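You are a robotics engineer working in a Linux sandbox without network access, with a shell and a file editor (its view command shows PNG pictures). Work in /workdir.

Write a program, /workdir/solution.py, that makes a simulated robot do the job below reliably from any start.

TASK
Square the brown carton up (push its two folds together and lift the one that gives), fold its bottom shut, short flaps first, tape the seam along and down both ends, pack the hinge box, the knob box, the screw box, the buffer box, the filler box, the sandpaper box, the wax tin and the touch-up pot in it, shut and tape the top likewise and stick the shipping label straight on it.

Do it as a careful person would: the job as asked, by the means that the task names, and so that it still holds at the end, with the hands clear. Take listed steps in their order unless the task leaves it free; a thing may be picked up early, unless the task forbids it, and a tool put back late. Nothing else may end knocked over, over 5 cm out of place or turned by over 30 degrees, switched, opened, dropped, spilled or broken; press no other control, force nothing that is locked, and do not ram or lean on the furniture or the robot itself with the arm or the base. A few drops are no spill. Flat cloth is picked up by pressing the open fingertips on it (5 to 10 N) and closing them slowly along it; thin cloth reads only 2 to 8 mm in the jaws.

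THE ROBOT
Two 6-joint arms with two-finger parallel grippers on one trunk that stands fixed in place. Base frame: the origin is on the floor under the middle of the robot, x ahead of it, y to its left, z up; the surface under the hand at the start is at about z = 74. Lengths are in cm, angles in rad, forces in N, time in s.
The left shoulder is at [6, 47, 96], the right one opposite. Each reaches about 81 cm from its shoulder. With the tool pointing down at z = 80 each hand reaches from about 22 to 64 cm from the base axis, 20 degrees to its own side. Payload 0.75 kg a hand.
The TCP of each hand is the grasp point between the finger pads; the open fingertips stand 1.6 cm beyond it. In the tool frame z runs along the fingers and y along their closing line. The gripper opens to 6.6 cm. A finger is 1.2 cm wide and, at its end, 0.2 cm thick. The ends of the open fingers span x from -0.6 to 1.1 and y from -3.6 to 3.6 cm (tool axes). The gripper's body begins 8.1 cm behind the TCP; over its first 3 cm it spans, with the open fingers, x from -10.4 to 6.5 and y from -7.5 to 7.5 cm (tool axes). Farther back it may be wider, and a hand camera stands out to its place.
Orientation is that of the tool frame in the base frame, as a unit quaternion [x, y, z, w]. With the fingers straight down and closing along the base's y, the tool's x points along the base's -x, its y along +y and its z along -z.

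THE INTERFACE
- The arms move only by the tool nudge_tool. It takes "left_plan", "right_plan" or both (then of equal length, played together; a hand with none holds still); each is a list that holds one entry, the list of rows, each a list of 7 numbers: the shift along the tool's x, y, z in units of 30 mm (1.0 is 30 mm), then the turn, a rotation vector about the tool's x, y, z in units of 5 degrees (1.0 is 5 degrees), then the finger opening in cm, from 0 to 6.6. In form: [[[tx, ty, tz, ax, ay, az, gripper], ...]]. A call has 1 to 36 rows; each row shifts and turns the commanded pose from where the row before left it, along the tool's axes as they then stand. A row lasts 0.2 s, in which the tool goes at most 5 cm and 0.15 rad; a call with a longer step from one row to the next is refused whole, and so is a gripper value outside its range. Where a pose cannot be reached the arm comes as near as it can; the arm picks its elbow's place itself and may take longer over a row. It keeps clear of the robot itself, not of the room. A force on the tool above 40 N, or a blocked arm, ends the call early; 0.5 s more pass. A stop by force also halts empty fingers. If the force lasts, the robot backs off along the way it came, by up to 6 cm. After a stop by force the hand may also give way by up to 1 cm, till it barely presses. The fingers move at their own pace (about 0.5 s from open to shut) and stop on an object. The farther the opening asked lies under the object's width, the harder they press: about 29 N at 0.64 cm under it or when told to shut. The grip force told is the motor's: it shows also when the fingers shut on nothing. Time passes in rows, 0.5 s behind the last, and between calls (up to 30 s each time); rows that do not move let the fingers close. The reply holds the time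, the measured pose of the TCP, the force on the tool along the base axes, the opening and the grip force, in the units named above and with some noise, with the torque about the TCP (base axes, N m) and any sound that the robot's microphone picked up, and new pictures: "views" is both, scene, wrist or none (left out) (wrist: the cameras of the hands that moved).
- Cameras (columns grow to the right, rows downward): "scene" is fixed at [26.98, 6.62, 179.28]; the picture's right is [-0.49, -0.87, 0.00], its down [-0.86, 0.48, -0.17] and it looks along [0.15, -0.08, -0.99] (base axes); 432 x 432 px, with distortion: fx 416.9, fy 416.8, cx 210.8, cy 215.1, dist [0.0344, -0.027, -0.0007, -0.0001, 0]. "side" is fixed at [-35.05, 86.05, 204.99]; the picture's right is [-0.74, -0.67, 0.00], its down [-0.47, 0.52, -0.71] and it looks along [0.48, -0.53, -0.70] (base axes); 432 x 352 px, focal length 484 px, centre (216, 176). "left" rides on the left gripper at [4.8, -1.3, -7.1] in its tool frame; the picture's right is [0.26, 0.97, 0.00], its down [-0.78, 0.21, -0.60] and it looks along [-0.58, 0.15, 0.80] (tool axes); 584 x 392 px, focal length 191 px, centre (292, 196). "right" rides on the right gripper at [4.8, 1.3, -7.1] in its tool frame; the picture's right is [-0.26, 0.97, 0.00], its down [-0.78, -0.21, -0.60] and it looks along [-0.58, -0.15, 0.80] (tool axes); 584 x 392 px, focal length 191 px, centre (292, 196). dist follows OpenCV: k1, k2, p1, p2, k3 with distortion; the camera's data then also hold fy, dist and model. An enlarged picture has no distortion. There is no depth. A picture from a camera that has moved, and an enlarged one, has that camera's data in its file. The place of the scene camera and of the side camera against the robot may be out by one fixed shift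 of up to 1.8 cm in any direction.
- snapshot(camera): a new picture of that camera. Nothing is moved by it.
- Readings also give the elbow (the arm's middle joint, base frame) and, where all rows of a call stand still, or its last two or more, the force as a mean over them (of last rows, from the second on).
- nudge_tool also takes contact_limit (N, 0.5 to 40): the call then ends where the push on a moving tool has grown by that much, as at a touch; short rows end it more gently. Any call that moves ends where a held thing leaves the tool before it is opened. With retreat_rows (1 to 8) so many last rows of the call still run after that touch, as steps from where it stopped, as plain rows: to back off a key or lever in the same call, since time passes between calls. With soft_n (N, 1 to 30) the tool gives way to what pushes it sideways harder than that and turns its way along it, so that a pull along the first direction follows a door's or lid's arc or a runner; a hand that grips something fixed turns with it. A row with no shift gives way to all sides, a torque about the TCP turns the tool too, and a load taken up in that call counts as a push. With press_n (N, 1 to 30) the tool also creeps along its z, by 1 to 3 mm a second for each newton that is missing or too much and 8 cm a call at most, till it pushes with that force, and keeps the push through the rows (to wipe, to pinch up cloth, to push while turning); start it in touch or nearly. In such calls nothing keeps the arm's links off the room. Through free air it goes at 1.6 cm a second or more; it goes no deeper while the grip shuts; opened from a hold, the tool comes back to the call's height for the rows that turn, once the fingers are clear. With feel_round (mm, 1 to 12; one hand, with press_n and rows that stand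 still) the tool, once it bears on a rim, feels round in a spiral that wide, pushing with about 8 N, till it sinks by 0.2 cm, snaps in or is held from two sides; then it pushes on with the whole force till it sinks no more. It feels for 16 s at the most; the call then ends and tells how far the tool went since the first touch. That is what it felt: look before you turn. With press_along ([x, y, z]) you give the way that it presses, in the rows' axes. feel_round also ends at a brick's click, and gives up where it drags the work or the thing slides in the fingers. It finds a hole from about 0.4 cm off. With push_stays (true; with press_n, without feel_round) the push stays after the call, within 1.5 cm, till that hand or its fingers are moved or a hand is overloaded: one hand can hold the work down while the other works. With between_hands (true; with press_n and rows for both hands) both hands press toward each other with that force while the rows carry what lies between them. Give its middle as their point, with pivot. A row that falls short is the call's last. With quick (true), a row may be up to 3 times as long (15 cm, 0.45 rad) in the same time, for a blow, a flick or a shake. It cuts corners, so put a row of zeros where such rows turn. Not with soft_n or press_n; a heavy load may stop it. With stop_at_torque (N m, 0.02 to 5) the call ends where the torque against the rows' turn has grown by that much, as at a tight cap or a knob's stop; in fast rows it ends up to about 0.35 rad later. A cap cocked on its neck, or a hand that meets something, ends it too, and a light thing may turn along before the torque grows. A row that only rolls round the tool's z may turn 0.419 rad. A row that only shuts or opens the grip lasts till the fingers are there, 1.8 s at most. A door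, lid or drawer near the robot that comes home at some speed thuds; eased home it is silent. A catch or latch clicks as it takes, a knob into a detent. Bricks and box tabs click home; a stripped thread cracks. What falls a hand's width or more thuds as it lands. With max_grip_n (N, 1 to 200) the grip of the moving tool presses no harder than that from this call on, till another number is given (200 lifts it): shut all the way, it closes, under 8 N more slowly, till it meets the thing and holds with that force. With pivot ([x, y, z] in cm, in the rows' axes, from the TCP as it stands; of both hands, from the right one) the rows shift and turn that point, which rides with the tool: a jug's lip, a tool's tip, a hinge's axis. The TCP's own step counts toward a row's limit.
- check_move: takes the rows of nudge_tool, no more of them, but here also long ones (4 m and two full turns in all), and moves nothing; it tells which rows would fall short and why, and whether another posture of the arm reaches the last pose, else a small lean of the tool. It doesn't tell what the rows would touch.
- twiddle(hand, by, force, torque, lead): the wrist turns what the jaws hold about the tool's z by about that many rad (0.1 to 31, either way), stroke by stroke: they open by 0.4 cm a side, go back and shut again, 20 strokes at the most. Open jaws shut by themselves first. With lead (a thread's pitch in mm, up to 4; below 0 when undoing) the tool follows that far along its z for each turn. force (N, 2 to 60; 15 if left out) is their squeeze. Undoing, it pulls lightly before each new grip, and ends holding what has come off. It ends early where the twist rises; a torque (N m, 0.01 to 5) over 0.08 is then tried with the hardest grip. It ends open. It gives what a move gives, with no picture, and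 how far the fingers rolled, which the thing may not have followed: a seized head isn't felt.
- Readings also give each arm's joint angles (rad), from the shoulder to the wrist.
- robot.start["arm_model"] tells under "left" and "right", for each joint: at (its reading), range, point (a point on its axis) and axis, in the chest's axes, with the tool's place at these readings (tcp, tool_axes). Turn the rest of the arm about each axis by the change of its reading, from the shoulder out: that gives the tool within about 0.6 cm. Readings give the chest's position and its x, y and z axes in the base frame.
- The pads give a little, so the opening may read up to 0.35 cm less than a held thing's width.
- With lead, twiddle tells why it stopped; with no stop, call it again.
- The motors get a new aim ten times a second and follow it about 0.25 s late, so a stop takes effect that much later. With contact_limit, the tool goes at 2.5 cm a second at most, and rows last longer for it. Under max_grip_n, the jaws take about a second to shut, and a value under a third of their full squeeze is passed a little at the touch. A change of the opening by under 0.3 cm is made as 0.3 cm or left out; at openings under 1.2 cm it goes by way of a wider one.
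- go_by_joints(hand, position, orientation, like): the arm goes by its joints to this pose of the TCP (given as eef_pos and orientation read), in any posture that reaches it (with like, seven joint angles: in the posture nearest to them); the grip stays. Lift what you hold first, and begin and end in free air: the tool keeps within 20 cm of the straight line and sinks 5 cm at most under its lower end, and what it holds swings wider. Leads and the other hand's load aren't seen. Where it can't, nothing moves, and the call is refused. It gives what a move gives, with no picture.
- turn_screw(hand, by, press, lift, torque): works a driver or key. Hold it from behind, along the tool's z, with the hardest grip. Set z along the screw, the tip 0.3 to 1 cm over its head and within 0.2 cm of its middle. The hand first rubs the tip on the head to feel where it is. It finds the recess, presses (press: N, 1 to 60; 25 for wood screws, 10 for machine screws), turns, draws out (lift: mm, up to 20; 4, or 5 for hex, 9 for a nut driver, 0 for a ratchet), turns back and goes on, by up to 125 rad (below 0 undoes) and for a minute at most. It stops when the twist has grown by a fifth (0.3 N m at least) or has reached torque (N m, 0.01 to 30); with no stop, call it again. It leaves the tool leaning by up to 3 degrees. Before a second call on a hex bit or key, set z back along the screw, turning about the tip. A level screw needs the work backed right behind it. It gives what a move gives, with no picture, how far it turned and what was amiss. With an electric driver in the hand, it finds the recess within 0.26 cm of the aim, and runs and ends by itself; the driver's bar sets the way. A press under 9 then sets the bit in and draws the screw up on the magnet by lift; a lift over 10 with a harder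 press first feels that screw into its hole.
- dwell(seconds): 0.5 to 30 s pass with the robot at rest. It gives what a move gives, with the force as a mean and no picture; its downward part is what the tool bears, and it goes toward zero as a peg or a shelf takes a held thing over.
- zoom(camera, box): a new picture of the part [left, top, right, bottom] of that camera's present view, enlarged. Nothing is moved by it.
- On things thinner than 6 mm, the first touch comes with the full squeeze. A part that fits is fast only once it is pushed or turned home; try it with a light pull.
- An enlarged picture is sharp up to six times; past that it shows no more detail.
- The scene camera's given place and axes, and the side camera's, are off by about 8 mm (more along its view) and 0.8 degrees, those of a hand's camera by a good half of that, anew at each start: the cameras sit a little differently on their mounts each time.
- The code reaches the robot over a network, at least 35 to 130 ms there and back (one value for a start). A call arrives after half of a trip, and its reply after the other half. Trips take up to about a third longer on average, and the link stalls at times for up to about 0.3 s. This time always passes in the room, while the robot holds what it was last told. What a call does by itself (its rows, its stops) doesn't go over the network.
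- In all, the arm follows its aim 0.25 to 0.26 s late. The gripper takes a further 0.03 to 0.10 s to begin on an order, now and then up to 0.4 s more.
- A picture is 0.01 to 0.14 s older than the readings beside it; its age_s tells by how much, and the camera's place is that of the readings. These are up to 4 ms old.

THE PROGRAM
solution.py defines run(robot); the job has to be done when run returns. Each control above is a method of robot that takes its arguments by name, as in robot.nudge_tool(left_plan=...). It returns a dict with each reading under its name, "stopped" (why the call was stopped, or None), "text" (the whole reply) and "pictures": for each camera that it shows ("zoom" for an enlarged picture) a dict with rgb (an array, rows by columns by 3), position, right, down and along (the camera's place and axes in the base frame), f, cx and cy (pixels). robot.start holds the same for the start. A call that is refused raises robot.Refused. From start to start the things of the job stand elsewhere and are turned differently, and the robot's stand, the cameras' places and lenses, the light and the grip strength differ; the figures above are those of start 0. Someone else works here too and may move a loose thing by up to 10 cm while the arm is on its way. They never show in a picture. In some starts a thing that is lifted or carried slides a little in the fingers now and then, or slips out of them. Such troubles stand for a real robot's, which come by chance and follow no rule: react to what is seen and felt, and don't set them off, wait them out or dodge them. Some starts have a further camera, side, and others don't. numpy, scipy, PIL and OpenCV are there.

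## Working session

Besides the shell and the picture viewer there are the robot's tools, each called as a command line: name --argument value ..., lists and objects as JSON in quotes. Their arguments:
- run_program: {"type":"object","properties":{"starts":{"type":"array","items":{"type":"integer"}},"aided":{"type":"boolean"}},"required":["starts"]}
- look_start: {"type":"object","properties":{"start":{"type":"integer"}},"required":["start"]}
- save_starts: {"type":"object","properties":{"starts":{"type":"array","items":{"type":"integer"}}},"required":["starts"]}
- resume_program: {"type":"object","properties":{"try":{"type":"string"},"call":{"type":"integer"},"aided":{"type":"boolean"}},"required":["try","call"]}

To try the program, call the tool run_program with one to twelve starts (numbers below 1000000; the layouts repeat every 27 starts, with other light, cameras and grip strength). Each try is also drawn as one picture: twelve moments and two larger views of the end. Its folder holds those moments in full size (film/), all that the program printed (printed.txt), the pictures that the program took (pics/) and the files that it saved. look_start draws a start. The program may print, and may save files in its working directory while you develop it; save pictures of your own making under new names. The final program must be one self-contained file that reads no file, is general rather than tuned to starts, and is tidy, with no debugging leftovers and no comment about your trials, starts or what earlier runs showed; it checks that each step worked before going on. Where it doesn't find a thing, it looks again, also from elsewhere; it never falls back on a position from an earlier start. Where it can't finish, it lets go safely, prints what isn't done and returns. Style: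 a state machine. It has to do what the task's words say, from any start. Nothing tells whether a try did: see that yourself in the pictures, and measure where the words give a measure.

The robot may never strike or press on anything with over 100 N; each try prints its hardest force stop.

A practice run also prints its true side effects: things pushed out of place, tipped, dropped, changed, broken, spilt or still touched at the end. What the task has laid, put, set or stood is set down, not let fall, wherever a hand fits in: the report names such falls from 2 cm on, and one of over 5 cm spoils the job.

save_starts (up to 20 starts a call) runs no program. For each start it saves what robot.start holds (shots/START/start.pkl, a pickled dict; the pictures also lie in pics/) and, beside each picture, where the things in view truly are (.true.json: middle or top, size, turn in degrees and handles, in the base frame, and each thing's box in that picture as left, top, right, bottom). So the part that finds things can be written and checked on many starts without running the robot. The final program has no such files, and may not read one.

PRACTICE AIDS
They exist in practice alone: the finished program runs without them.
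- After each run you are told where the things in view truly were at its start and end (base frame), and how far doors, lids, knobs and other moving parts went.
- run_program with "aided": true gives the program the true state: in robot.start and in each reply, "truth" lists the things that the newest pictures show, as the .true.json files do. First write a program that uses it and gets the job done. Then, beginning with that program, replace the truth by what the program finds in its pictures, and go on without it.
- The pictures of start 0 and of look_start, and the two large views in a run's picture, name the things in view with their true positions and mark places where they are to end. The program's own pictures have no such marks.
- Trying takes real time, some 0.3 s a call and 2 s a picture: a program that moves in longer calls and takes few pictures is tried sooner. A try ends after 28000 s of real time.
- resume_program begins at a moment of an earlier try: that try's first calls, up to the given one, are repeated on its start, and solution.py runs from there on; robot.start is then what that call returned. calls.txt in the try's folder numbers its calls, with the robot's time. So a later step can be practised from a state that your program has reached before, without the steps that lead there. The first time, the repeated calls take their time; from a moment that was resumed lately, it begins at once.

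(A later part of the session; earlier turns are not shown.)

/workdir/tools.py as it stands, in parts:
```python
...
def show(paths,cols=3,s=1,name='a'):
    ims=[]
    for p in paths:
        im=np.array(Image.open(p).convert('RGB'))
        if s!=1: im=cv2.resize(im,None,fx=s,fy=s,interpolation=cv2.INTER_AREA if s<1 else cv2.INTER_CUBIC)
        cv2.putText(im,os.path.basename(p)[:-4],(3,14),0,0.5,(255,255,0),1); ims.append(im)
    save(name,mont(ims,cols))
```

```bash
cd /workdir; python3 -c "
from tools import *
d='runs/098_start335/'
show([d+'pics/816_scene.png',d+'pics/830_right.png',d+'film/10_1446s.png',d+'film/11_1523s.png'],2,1.0,'a')"; grep -h "PLAN plan_label" runs/09[3-8]_*/log.txt /tmp/dry/*/log.txt -H | awk '{print $1,$4,$5,$6,$7}' | sort -k2 -n | uniq | head -30; sed -n '/^LABEL_OVER/,/^def label_way/p' src/d_plan.py; grep -n "CARTON" runs/098_start335/log.txt | cut -c1-170
```

```text
runs/093_start161/log.txt: -15.29 (10, 15, -1)
runs/093_start161/log.txt: -2.05 (-10, 15, 1)
runs/098_start335/log.txt: -1.95 (0, 15, -1)
runs/098_start335/log.txt: -1.94 (0, 15, -1)
runs/098_start335/log.txt: -1.92 (0, 15, -1)
runs/098_start335/log.txt: -1.91 (0, 15, -1)
/tmp/dry/16/log.txt: -0.81 (20, 27, -1)
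/tmp/dry/26/log.txt: -0.81 (20, 27, -1)
/tmp/dry/11/log.txt: -0.14 (70, 27, -1)
runs/095_start173/log.txt: 0.63 (70, 15, -1)
runs/095_start173/log.txt: 0.65 (70, 15, -1)
runs/095_start173/log.txt: 0.66 (70, 15, -1)
runs/095_start173/log.txt: 0.74 (70, 15, -1)
runs/095_start173/log.txt: 0.76 (70, 15, -1)
/tmp/dry/25/log.txt: 0.81 (10, 27, -1)
/tmp/dry/24/log.txt: 1.14 (50, 15, -1)
runs/098_start348/log.txt: 1.18 (50, 15, -1)
/tmp/dry/17/log.txt: 1.59 (-20, 15, 1)
runs/093_start161/log.txt: 1.61 (30, 15, -1)
runs/095_start178/log.txt: 1.61 (30, 15, -1)
runs/095_start188/log.txt: 1.61 (30, 15, -1)
runs/098_start350/log.txt: 1.61 (30, 15, -1)
runs/093_start144/log.txt: 1.63 (-20, 21, 1)
/tmp/dry/12/log.txt: 1.64 (10, 27, -1)
runs/095_start174/log.txt: 1.64 (10, 27, -1)
runs/095_start179/log.txt: 1.65 (-20, 15, 1)
/tmp/dry/19/log.txt: 1.75 (10, 21, -1)
/tmp/dry/20/log.txt: 1.75 (10, 21, -1)
/tmp/dry/22/log.txt: 1.75 (20, 15, -1)
runs/093_start155/log.txt: 1.75 (10, 21, -1)
LABEL_OVER = (15, 12, 1.2)
LABEL_WAY = [(15, 6, 1.2), (15, 4.3, 1.2), (17, 3, 0.55), (21, 1.5, 0.1), (25, 0.5, 0)]
LABEL_OFF = [(25, 1.1, -2), (27, 2.5, -3.5), (38, 7, -3.5)]


def label_tool(sheet, swing, pitch, up=0.0, ahead=0.0):
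    """The tool that pinches the free end of a label lying at `sheet`."""
    return sheet @ tip_at((1.5 - LABEL_LONG + ahead, 0, up), rz(swing) @ ry(pitch) @ axes(EX, EY))


def label_way(sheet, swing, pitch):
176:  CARTON assess lying 4 m0.78 [37.7 -11.8 -6.8] err [0.3 0. -0.2] yaw -1 tilt 0 wall [87.6]/89 flaps [-0.0, 0.0, None, 0.1] / [0. 0. 0. 0.] 0.3s
196:  CARTON stand bottom up 4 m0.83 [35.8 -9. 45.8] err [0.1 0.1 -0. ] yaw 1 tilt 90 wall [85.4]/85 flaps [-0.0, 0.0, 0.1, -0.1] / [0. 1. 1. -3.] 0.2s
214:  CARTON fold_short bottom up 4 m0.86 [35.8 -9.5 53.8] err [0.1 0.1 -0. ] yaw 1 tilt 90 wall [87.5]/87 flaps [113.3, 113.0, -1.4, -1.4] / [62. 102. 1. -5.] 0.4s
225:  CARTON fold_long bottom up 4 m0.84 [36. -8.6 54.1] err [0.2 0.3 -0. ] yaw 1 tilt 90 wall [87.6]/88 flaps [110.3, 110.3, 53.2, 53.5] / [88. 88. 55. 54.] 0.1s
356:  CARTON check_seam bottom up 4 m0.80 [36.6 -8.6 53.4] err [0.3 0.4 -0. ] yaw 0 tilt 90 wall [87.6]/87 flaps [110.0, 109.4, 90.5, 90.8] / [90. 90. 90. 87.] 0.2s
394:  CARTON turn_over upright 4 m0.84 [33.8 -4.5 5.8] err [-0.2 0.1 -0. ] yaw -0 tilt 90 wall [87.6]/90 flaps [0.0, -0.0, 1.0, 0.3] / [-1. 0. 0. -4.] 0.2s
422:  CARTON pack upright 4 m0.84 [34. -4.2 5.4] err [0. 0.2 -0. ] yaw -1 tilt 90 wall [87.6]/90 flaps [0.0, -0.5, 1.0, 0.3] / [-2. 4. 0. -2.] 0.1s
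444:  CARTON pack upright 4 m0.79 [34. -4.2 5.8] err [0. 0.2 -0. ] yaw -0 tilt 90 wall [87.7]/90 flaps [0.0, -0.5, 1.0, 0.3] / [-3. -2. 0. -3.] 0.2s
483:  CARTON pack upright 4 m0.78 [34. -4.1 5.8] err [-0.1 0.3 -0. ] yaw -0 tilt 90 wall [87.7]/90 flaps [0.0, -0.5, 1.0, 0.3] / [-2. 4. 0. -2.] 0.1s
548:  CARTON pack upright 4 m0.77 [34.1 -4.1 5.8] err [0. 0.3 -0. ] yaw -0 tilt 90 wall [87.7]/90 flaps [0.0, -0.5, 1.0, 0.3] / [-2. 4. 0. -2.] 0.1s
588:  CARTON assess upright 4 m0.72 [34.1 -4.2 6.1] err [0. 0.3 -0. ] yaw 0 tilt 90 wall [87.7]/90 flaps [0.0, -0.5, 1.0, 0.3] / [-1. 4. 0. -2.] 0.4s
641:  CARTON pack upright 4 m0.73 [34.1 -4.5 5.8] err [0. -0. -0.] yaw -0 tilt 90 wall [87.7]/90 flaps [0.0, -0.5, 1.0, 0.3] / [0. -3. 0. -2.] 0.1s
656:  CARTON fold_short upright 4 m0.77 [36.8 -9.1 56. ] err [0.3 0. -0. ] yaw 1 tilt 90 wall [87.8]/90 flaps [85.0, 129.1, 0.2, 0.2] / [85. 84. 0. 1.] 0.3s
667:  CARTON fold_long upright 4 m0.88 [36.9 -8.6 56.8] err [0.1 0.2 -0. ] yaw 2 tilt 90 wall [89.2]/90 flaps [88.0, 126.6, 52.4, 53.2] / [88. 88. 57. 53.] 0.1s
812:  CARTON check_seam upright 4 m0.87 [37. -8.6 56. ] err [0.2 0.2 -0. ] yaw 1 tilt 90 wall [89.3]/90 flaps [94.3, 110.4, 89.9, 90.6] / [90. 90. 86. 87.] 0.1s
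833:  CARTON assess upright 4 m0.89 [37.2 -8.6 57.1] err [-0. 0. -0.] yaw 1 tilt 90 wall [89.3]/90 flaps [94.0, 110.3, 89.8, 90.6] / [85. 81. 86. 87.] 0.4s
854:  CARTON assess upright 4 m0.89 [37.9 -8.1 58.2] err [-0. 0.2 -0. ] yaw 1 tilt 90 wall [89.3]/90 flaps [93.8, 110.2, 89.8, 90.5] / [86. 83. 86. 87.] 0.6s
875:  CARTON assess upright 4 m0.89 [38.8 -7.8 59.4] err [0. 0.1 -0. ] yaw 0 tilt 90 wall [89.3]/90 flaps [93.6, 110.0, 89.8, 90.5] / [86. 80. 86. 87.] 0.5s
896:  CARTON assess upright 4 m0.89 [39.6 -7.2 60.5] err [-0.1 0.2 -0. ] yaw 2 tilt 90 wall [89.3]/90 flaps [93.4, 109.9, 89.7, 90.5] / [90. 81. 86. 90.] 0.7s
```

View /workdir/v/a.png

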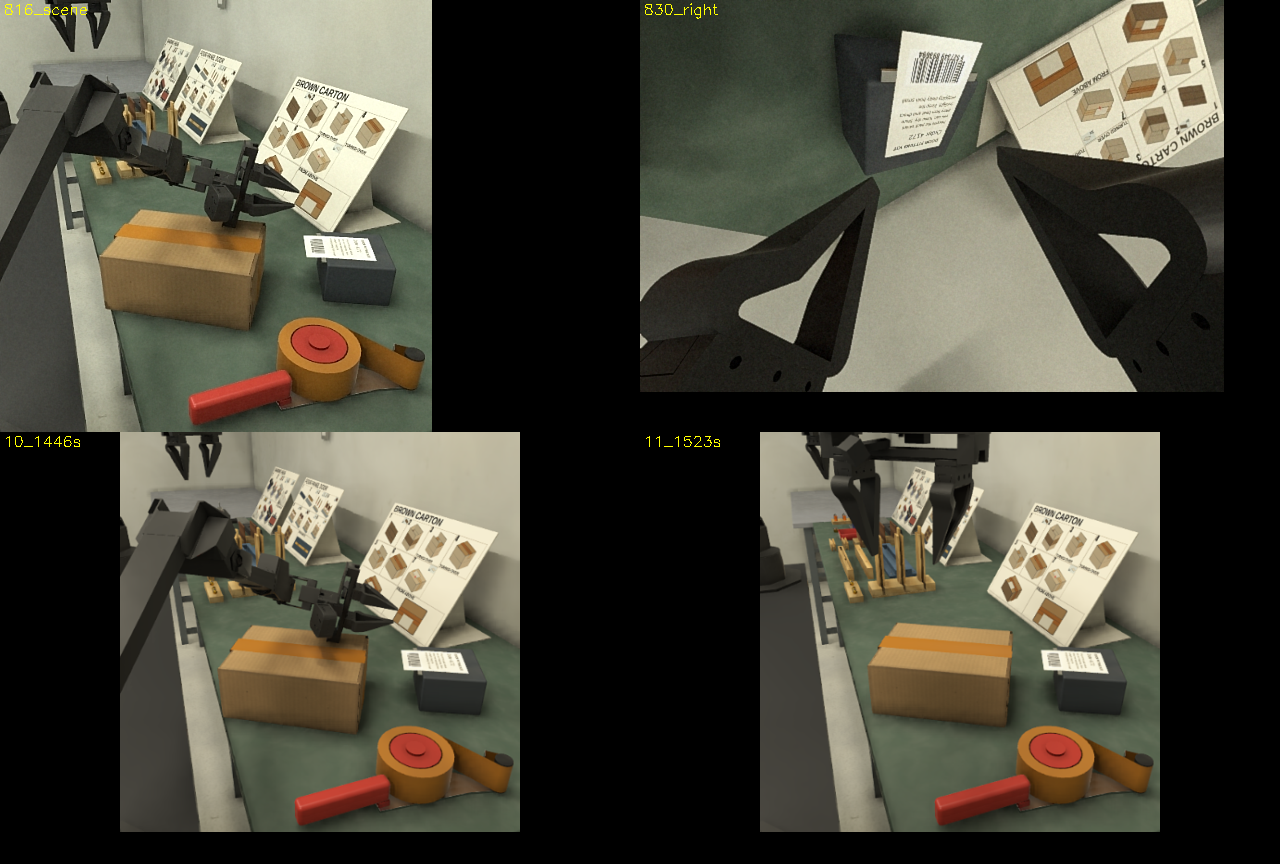

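```bash
cd /workdir; sed -n '63,94p;133,156p;184,219p' runs/098_start332/log.txt | cut -c1-210; sed -n '/^class Squaring/,/^def plan_sliding/p' src/d_plan.py
```

```text
STATE open_up 39 t 85
  PLAN plan_squaring 3.81 slide [0. 0.] shift 9 x 0 stop (27, 40, 0) lead (20, 0) 1.6s
40 93 meet_folds:2047 r [34.9 -29.8 80.8] e[0.2 0.4 -0.2] F[5 3 -2] g0.0
41 96 meet_folds:2048 l [40.5 13.6 81.1] e[-0. -0. 0.1] F[1 0 2] g0.0
42 97 settle:388 r [34.6 -30.3 80.9] e[-0.2 -0.1 -0.1] F[6 2 -3] g0.0
  SEE flat carton True m0.86 moved 0.4 err [0.3 -0.7] 1
45 98 feel_bench:2053 l [39.8 13.8 76.2] e[0.1 0. 0.2] F[2 -1 3] g0.0 r [35.9 -29.7 76.3] e[0.3 0.4 0.3] F[-5 -1 3] g0.0
46 100 feel_bench:2056 l [39.7 13.7 74. ] e[0.1 -0.1 0.1] F[-4 3 3] g0.0 r [36. -29.6 74.2] e[0.4 0.5 0.3] F[-2 -1 3] g0.0
47 101 feel_bench:2056 l [39.8 13.6 73.9] e[0.2 -0.2 0.3] F[-6 6 6] g0.0 r [35.9 -29.7 73.9] e[0.4 0.4 0.3] F[-4 -1 3] g0.0
48 101 feel_bench:2056 l [39.9 13.7 73.9] e[0.3 -0.1 0.6] F[-8 10 13] g0.0 r [36. -29.6 73.8] e[0.4 0.5 0.5] F[-7 -3 11] g0.0
49 102 gives:2086 l [39.9 13.6 74.5] e[0.2 -0.2 0.4] F[5 -4 -4] g0.0 r [35.8 -29.7 74.9] e[0.2 0.4 0.2] F[4 2 -5] g0.0
50 103 gives:2086 l [40. 13.4 74.6] e[0.3 0. 0.5] F[-4 3 2] g0.0 r [35.6 -29.3 74.9] e[-0. 0.4 0.2] F[-3 -2 -1] g0.0
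51 104 gives:2086 l [39.9 13. 73.9] e[0.3 -0.1 0.1] F[-5 4 2] g0.0 r [35.8 -29. 74.8] e[0.2 0.4 0.3] F[-4 -1 3] g0.0
52 105 gives:2086 l [40. 12.8 74.1] e[0.4 0. 0.1] F[-5 4 2] g0.0 r [35.8 -28.8 74.7] e[0.2 0.3 0.3] F[-5 -3 3] g0.0
53 106 gives:2086 l [39.7 12.6 74. ] e[0.2 0.1 0. ] F[-4 4 3] g0.0 r [35.9 -28.5 74.7] e[0.2 0.3 0.2] F[-5 -2 2] g0.0
54 106 gives:2092 l [39.9 12.4 74. ] e[0.5 0.6 -0.1] F[-6 11 4] g0.0 r [36. -28.4 74.6] e[0.3 -0.2 0.1] F[-8 -10 6] g0.0
  SQUEEZE 11 0.89
55 108 gives:2092 l [40.1 12.4 73.9] e[0.7 1.1 -0.2] F[-8 21 9] g0.0 r [36.1 -28.3 74.5] e[0.3 -0.7 0.1] F[-9 -18 9] g0.0
  SQUEEZE 19 1.92
56 111 gives:2096 l [40.1 12.5 73.8] e[0.6 0.5 -0. ] F[6 1 1] g0.0 r [36.2 -26.1 82.7] e[0.2 -0.4 0.1] F[-1 -8 -3] g0.0
57 116 bend:2121 l [39.4 4.3 74.4] e[0.7 0.8 -0.4] F[-5 12 3] g0.0 r [36.7 -20. 91.1] e[0.2 -0.1 0.7] F[-4 -6 7] g0.0
  BEARS True 0.74 [-4.2 -6.4 7.1]
58 117 bend:2130 l [39.1 7.8 83.7] e[0.1 0.3 -0.2] F[4 -3 -5] g0.0
59 120 park:1657 l [28.1 32.9 109.9] e[0.1 -0.1 -0.1] F[0 -1 -2] g6.6
60 124 bend:2132 r [37.6 -8.3 85.8] e[-0. -0. 0.2] F[-4 -4 1] g0.0
62 135 bend:2135 r [35.8 -24.9 96.7] e[-0.2 0.1 0.1] F[-1 1 -4] g0.0
STATE assess 62 t 135
63 138 measure_carton:1744 l [27.8 -1.5 105. ] e[0.1 0. -0.2] F[-4 8 -3] g6.6
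65 140 measure_carton:1744 l [15. 2.2 99.8] e[0.2 0.1 -0.3] F[-1 -7 -1] g6.6
67 142 measure_carton:1744 r [35.6 -21.2 104.7] e[-0.2 -0.3 0.2] F[-6 -2 -3] g6.5
69 144 measure_carton:1744 r [32.3 -32.8 98.8] e[-0.3 0.1 -0.1] F[7 -1 -2] g6.5
  CARTON assess lying 4 m0.76 [37.6 -7.5 4.4] err [0.5 -0.5 -1.9] yaw -1 tilt 8 wall [25.4]/21 flaps [0.9, 0.1, 0.8, 0.1] / [0. 0. 0. 0.] 0.3s
101 203 meet_folds:2047 r [38.7 -22.3 84.9] e[-0.3 0.1 0.2] F[3 0 2] g0.0
102 208 meet_folds:2048 l [35.1 22. 81.1] e[-0.2 -0. 0.2] F[1 -1 3] g0.0
103 209 settle:388 l [35.1 22. 80.8] e[-0.1 -0. -0.2] F[0 -1 3] g0.0 r [39. -22.3 84.8] e[0. 0.1 0.1] F[-5 -4 0] g0.0
104 210 feel_bench:2053 l [35.3 22. 76. ] e[0. -0. -0.] F[1 0 2] g0.0
105 212 feel_bench:2056 l [35.6 21.9 74. ] e[0.3 -0.1 0.1] F[-8 6 7] g0.0
106 213 feel_bench:2056 l [35.6 21.8 73.9] e[0.4 -0.2 0.4] F[-10 10 18] g0.0
107 214 square:2111 l [35.8 21.8 74.3] e[0.5 -0.2 0.2] F[2 -1 -5] g0.0 r [39. -22.2 77.9] e[0. 0.2 0.1] F[2 0 3] g0.0
108 216 square:2112 l [35.8 20. 74.2] e[0.4 0. 0.1] F[-4 2 3] g0.0 r [38.8 -19. 77.4] e[0.1 0.4 0.1] F[-6 -5 1] g0.0
109 222 bend:2121 l [37.2 2.7 75. ] e[0.4 0.1 0. ] F[-3 6 4] g0.0 r [38.9 -22. 89.1] e[-0.1 0.1 0.2] F[6 6 0] g0.0
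  BEARS False 0.24 [6.3 5.7 -0.5]
110 223 bend:2124 r [39. -22. 88.3] e[0. 0.2 -0. ] F[1 0 3] g0.0
  BEARS False -0.03 [0.9 0.1 2.6]
111 224 bend:2124 r [39.1 -21.9 87.9] e[0.1 0.3 0.1] F[1 1 3] g0.0
  BEARS False 0.07 [1.4 1. 3. ]
112 224 bend:2124 r [39. -22. 87.3] e[0.1 0.2 -0. ] F[2 2 3] g0.0
  BEARS False -0.03 [2.1 1.7 2.8]
113 227 bend:2127 r [40.1 -37.3 79.8] e[-0.1 0.4 -0.2] F[2 0 3] g0.0
114 229 bend:2128 l [36.6 5.7 83.9] e[0.1 0.1 -0.1] F[4 -5 -5] g0.0 r [40.3 -38.6 88.8] e[0.1 0.1 -0.1] F[0 0 -5] g0.0
STATE assess 114 t 229
115 232 measure_carton:1744 l [33.4 -4.7 104.8] e[0.1 -0.1 -0.3] F[-5 10 -4] g6.6
117 235 measure_carton:1744 l [39.3 6.2 96.3] e[0.3 0.1 -0. ] F[8 -4 -2] g6.6
119 236 measure_carton:1744 r [35.2 -27.2 101.9] e[0.1 -0.2 0.3] F[0 1 -4] g6.5
121 239 measure_carton:1744 r [32.3 -36.1 93.8] e[-0. 0.2 -0.2] F[2 0 3] g6.5
  CARTON assess lying 4 m0.94 [34.1 -24.4 -25.6] err [0.2 -0.8 -0.2] yaw -1 tilt 0 wall [5.2]/7 flaps [None, 0.5, -0.0, None] / [0. 0. 0. 0.] 0.2s
STATE open_up 144 t 289
  PLAN plan_squaring 3.28 slide [0. 0.] shift 9 x 2 stop (27, 27, 0) lead (27, 0) 1.3s
145 295 meet_folds:2047 r [30.1 -28.3 81.3] e[-0.1 0.3 0.3] F[1 0 1] g0.0
146 300 meet_folds:2048 l [50.9 10.3 81.2] e[0.2 -0.2 0.2] F[-10 4 1] g0.0
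147 301 settle:388 l [50.7 10.5 81. ] e[0.1 -0.1 -0. ] F[2 -2 2] g0.0 r [30.1 -28.5 81. ] e[-0.1 0.1 -0. ] F[-1 -1 2] g0.0
  SEE flat carton True m0.87 moved 0.3 err [0.5 -0.9] -0
150 303 feel_bench:2053 l [49.9 10.9 76.1] e[-0. -0. 0.1] F[2 -1 2] g0.0 r [31.2 -28.5 76. ] e[0.1 0.5 0. ] F[-4 -1 3] g0.0
151 304 feel_bench:2056 l [50. 10.8 74.2] e[0.1 -0.1 0.3] F[-6 3 2] g0.0 r [31.3 -28.5 74. ] e[0.1 0.4 0. ] F[-4 -1 5] g0.0
152 305 feel_bench:2056 l [49.9 10.8 73.9] e[0.1 -0.1 0.2] F[-10 6 6] g0.0 r [31.4 -28.5 73.8] e[0.2 0.5 0.2] F[-9 -6 13] g0.0
153 306 feel_bench:2056 l [50.1 10.9 73.9] e[0.2 -0.1 0.6] F[-12 8 8] g0.0 r [31.5 -28.4 73.8] e[0.3 0.6 0.5] F[-12 -12 25] g0.0
154 307 gives:2086 l [50. 11.1 74.2] e[0.1 0.1 0.1] F[8 -5 -4] g0.0 r [31.2 -28.8 74.7] e[-0. 0.2 -0. ] F[5 1 -4] g0.0
155 308 gives:2086 l [49.7 10.6 74.3] e[-0. -0. 0.2] F[4 -2 -3] g0.0 r [31.3 -28.3 74.8] e[0. 0.3 0.1] F[-3 -2 1] g0.0
156 308 gives:2086 l [49.7 10.2 74. ] e[0.1 -0.1 0. ] F[-8 5 2] g0.0 r [31.6 -28. 74.7] e[0.1 0.3 0.1] F[-3 -2 4] g0.0
157 309 gives:2086 l [49.8 10. 74.2] e[0.3 -0. 0.1] F[-3 1 0] g0.0 r [31.6 -27.7 74.6] e[-0. 0.3 -0. ] F[-4 -2 2] g0.0
158 310 gives:2086 l [49.7 9.7 74.2] e[0.4 -0. 0.2] F[-2 2 2] g0.0 r [31.7 -27.5 74.7] e[-0. 0.3 0. ] F[-4 -3 2] g0.0
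159 311 gives:2092 l [49.7 9.6 74.1] e[0.6 0.4 0.1] F[-4 7 5] g0.0 r [31.9 -27.3 74.6] e[-0.1 -0.1 -0.1] F[-7 -10 6] g0.0
  SQUEEZE 9 0.87
160 312 gives:2092 l [49.9 9.7 74.1] e[1.1 1.1 0.1] F[-5 15 6] g0.0 r [32. -27.1 74.4] e[-0.3 -0.5 -0.3] F[-10 -15 7] g0.0
  SQUEEZE 15 2.08
161 313 gives:2092 l [50. 9.8 74.1] e[1.3 1.5 0.1] F[-4 16 6] g0.0 r [32.1 -27. 74.4] e[-0.3 -0.7 -0.3] F[-12 -18 8] g0.0
  SQUEEZE 17 2.69
162 314 gives:2092 l [50.2 9.9 74.1] e[1.7 1.8 0.1] F[-4 18 5] g0.0 r [32.1 -26.9 74.3] e[-0.4 -0.8 -0.4] F[-12 -18 10] g0.0
  SQUEEZE 18 3.23
163 317 gives:2096 l [50.3 10.3 73.9] e[1.3 1.3 0.1] F[14 2 5] g0.0 r [33.2 -24.6 82.6] e[0. 0. 0.1] F[-1 -3 -3] g0.0
164 322 bend:2121 l [48.2 5.6 74.5] e[1.6 1.8 -0.3] F[-5 19 2] g0.0 r [35.8 -19.8 90.8] e[0.2 -0.2 0.6] F[-10 -14 10] g0.0
  BEARS True 0.55 [-9.6 -13.6 9.6]
165 324 bend:2130 l [48.3 7.4 83.9] e[0.1 -0.1 0.1] F[0 0 -3] g0.0
166 328 park:1657 l [27.7 33. 109.7] e[-0.3 0. -0.3] F[6 -3 2] g6.6
167 331 bend:2132 r [40.2 -8.9 85.6] e[-0.3 0.1 0.1] F[-5 -8 2] g0.0
169 343 bend:2135 r [33.3 -24. 96.4] e[-0.1 0.2 -0.1] F[-1 -1 -5] g0.0
STATE assess 169 t 343
170 345 measure_carton:1744 l [28.7 -0.4 105.2] e[0.2 0.2 0.1] F[-4 7 -3] g6.6
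172 348 measure_carton:1744 l [26. 6.5 99.8] e[-0. -0. -0.3] F[2 -7 0] g6.6
174 349 measure_carton:1744 r [32.1 -17.9 105.1] e[0. -0. -0.1] F[-4 -3 -4] g6.6
176 352 measure_carton:1744 r [24.4 -25.5 102.5] e[-0.1 0.1 -0.1] F[2 3 3] g6.6
  CARTON assess lying 4 m0.88 [41.8 -0.9 -23.6] err [1. -0.8 -0.2] yaw -2 tilt 0 wall [29.4]/30 flaps [0.3, 0.3, None, 0.1] / [0. 0. 0. 0.] 0.3s
class Squaring:
    """The left fingers stop fold A while the right ones lead fold C up and over, so far that the carton springs
    back to square; on the way it is pushed `shift` to the right. A flat carton only gives if the tips of the shut
    fingers squeeze it right on its two crease lines. One that gapes is met at the angle `start`."""

    STOPPED, LAST = 92, 137
    CREASES = {LEFT: 0.25, RIGHT: 0.9}

    def __init__(self, blank, start, shift, x=0.0):
        self.blank, self.start, self.shift, self.x = blank, start, shift, x
        self.stop_style, self.lead_style = (27, 27, 0), (-25 if start else 22, 0)
        self.heights, self.squeeze = dict(self.CREASES), 0.8 if start else 1.65
        self.reached = self.lower = 0

    def frame(self, angle):
        return self.blank @ Pose((0, -self.shift * ramp(max(angle, self.reached), max(self.start, 56), self.STOPPED), 0))

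    def carton(self, angle, reached=0):
        frame = self.frame(max(angle, reached))
        return Carton(LYING, *(frame @ vec(0, -2 * WIDE * cosd(angle), 0))[:2], heading(frame.R[:, 0]), 90 - angle)

    def press(self, angle):
        """How far each hand aims into the carton."""
        more = 0 if self.start else (self.squeeze - 1.65) / 2
        return np.interp(angle, (12, 30, 50), (self.squeeze, 0.8 + more, 0.4 + more / 2))

    def stop(self, angle, out=None):
        least, most, pitch = self.stop_style
        R = ry(-pitch * ramp(angle, 20, 60)) @ rx(-np.clip(angle - 43, least, most)) @ DOWN
        _, y, z = (tip_at((0, 0, 0), R) @ hull(0)).T
        inside = (-y - z / np.tan(np.radians(max(angle, 20))))[z < 2 * WIDE * sind(max(angle, 20))].max()
        rise = 1.1 * ramp(angle, 42, 56)
        out = max(inside, 0.2) + (-self.press(angle) if out is None else out) - rise * cosd(angle) / sind(max(angle, 20))
        height = self.heights[LEFT] - 0.3 * ramp(angle, 15, 40) + rise
        return self.frame(angle) @ tip_at((self.x, FOLD_A + out, height), R)

    def lead(self, angle, out=None):
        """The fingertips in the crease of fold C or, if the carton gapes, the fingers' slanting side against it."""
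        tilt, pitch = self.lead_style
        along = vec(0, -cosd(angle), sind(angle))
        ridge = vec(self.x, HINGE_B, 0.3) + 17.1 * along
        ridge += unit(vec(self.x, FOLD_A, 0.3) - ridge) * (self.press(angle) if out is None else -out)
        if self.start:
            tilt, touch = np.interp(angle, (15, 45, 92), (10, 0, tilt)), vec(0.25, 0.95, -0.4)
            ridge -= along * (np.interp(angle, (45, 85, 105, 135), (0, 0.9, 0.9, 0.2)) + self.lower * ramp(angle, 135, 105))
        else:
            tilt, touch = np.interp(angle, (30, 90, 150), (tilt, 24, 18)), TIP * EZ
            ridge += vec(0, -0.2, np.interp(angle, (0, 6), (self.heights[RIGHT] - 0.3, 0)))
            ridge -= along * np.interp(angle, (8, 40, 85, 105, 135), (0, 0.4, 0.9, 0.9, 0.2))
        return self.frame(angle) @ Pose(ridge, ry(-pitch * ramp(angle, 30, 90)) @ rx(tilt) @ DOWN) @ Pose(-touch)

    def angles(self, last, step):
        return np.linspace(self.start, last, int((last - self.start) / step) + 2)

    def stop_way(self):
        beside = self.stop(self.start, 1.3) + -self.CREASES[LEFT] * EZ
        return [beside + 7 * EZ, beside, *map(self.stop, self.angles(self.STOPPED, 16))]

    def lead_way(self):
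        beside = self.lead(self.start, 2.2) if self.start else self.lead(0, 1.3) + -self.CREASES[RIGHT] * EZ
        return [beside + 7 * EZ, beside, *map(self.lead, self.angles(self.LAST, 20))]

    def sweep(self):
        angles = self.angles(self.LAST + 3, 10)
        return np.vstack([self.carton(max(a, 3)).points() for a in angles] + [self.carton(60, self.LAST).points()])

    def room(self):
        """The points near the bench that the carton and the hands pass through."""
        hands = [pose @ hull(0) for pose in self.stop_way()[1::2]] + [self.lead_way()[1] @ hull(0)]
        points = np.vstack([self.sweep(), *hands])
        return points[points[:, 2] < TABLE + 9]

    def choose_styles(self, obstacles):
        def left(*style):
            self.stop_style = style
            return rate(LEFT, self.stop_way(), 0, obstacles, enough=1.2) + (style[0] + style[1]) / 200 - style[2] / 100

        def right(*style):
            self.lead_style = style
            return rate(RIGHT, self.lead_way(), 0, obstacles) - abs(style[0] - leans[0]) / 40 - style[1] / 100 + 0.2

        tilts = [(27, 40), (27, 27)] + [(14, 36), (14, 20)] * bool(self.start)
        leans = (-25, -17) if self.start else (27, 20)
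        a, self.stop_style = best_of([(*tilt, pitch) for tilt in tilts for pitch in (0, 15)], left)
        b, self.lead_style = best_of(product(leans, (0, 12, 24, 34)), right)
        return min(a, b) + (a + b) / 4


def plan_squaring(blank, start, obstacles, goods=(), slide=False):
    """The merit and the plan. The goods can be set aside and, with `slide`, the flat carton be slid to a better
    place first; it should come to lie where both arms work well."""
    def place(pull, push, shift):
        plan = Squaring(blank @ Pose((-pull, push, 0)), start, shift)
        x, y, _ = plan.frame(plan.LAST).p
        room = plan.room()
        effort = (pull + push) / 15 + 0.5 * bool(pull + push) + shift / 60
        effort += 0.4 * sum(clearance(room, good.blocks()) < 0.9 for good in goods)
        return 1.5 * soft(clearance(room, obstacles) / 1.4) - abs(x - 40) / 25 - abs(y + 10) / 25 - effort, plan

    slides = product((0, 3, 6, 9), (0, 2.5, 4.5, 6.5)) if slide else [(0, 0)]
    places = [place(*way, shift) for way in slides for shift in range(0, 25, 3)]
    plans = [(merit - abs(x) / 20, Squaring(plan.blank, start, plan.shift, x))
             for merit, plan in sorted(places, key=lambda pair: -pair[0])[:8] for x in (0, -2.5, 2)]
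    return max(((merit + plan.choose_styles(obstacles), plan) for merit, plan in plans), key=lambda pair: pair[0])


def plan_sliding(blank, goal, obstacles):
```

```bash
cd /workdir; python3 -c "
from tools import *
import glob
d='runs/098_start332/'
P=sorted(glob.glob(d+'pics/*.png'),key=lambda p:int(p.split('/')[-1].split('_')[0]))
P=[p for p in P if 75<int(p.split('/')[-1].split('_')[0])<95]; print(P)
show([d+'film/05_131s.png',d+'film/06_180s.png',d+'film/09_385s.png']+P[:3],3,0.8,'a')"; grep -h "CARTON assess lying" runs/09[3-8]_*/log.txt | awk '{for(i=1;i<=NF;i++) if($i=="wall") print $(i+1)}' | tr -d '[' | cut -d. -f1 | sort -n | uniq -c | tr '\n' ';'; for f in runs/09[3-8]_*/log.txt; do grep -A12 "STATE open_up" $f >/dev/null; w=$(grep "CARTON assess lying" $f | head -1 | sed 's/.*wall \[\([0-9]*\).*/\1/'); echo "$f $w $(grep -m1 BEARS $f) $(grep -m1 'bend:.* r \[.*' $f | cut -c1-10 >/dev/null; grep 'bend:' $f | sed -n 4p | cut -d' ' -f4-)"; done | sort -k2 -n | head -14 | cut -c1-170
```

```text
['runs/098_start332/pics/084_left.png', 'runs/098_start332/pics/087_left.png', 'runs/098_start332/pics/089_right.png', 'runs/098_start332/pics/091_right.png']
      1 2;      1 5;      1 24;      2 25;      1 26;      6 28;      1 29;      2 32;      1 34;      2 73;     14 85;     23 86;      3 87;      1 88;      1 89;      3 91;      1 92;runs/094_start139/log.txt   
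runs/094_start141/log.txt   
runs/094_start142/log.txt   
runs/094_start145/log.txt   
runs/094_start150/log.txt   
runs/094_start161/log.txt   
runs/096_start200/log.txt   
runs/096_start201/log.txt   
runs/096_start202/log.txt   
runs/096_start203/log.txt   
runs/096_start204/log.txt   
runs/096_start205/log.txt   
runs/096_start206/log.txt   
runs/096_start207/log.txt   
```

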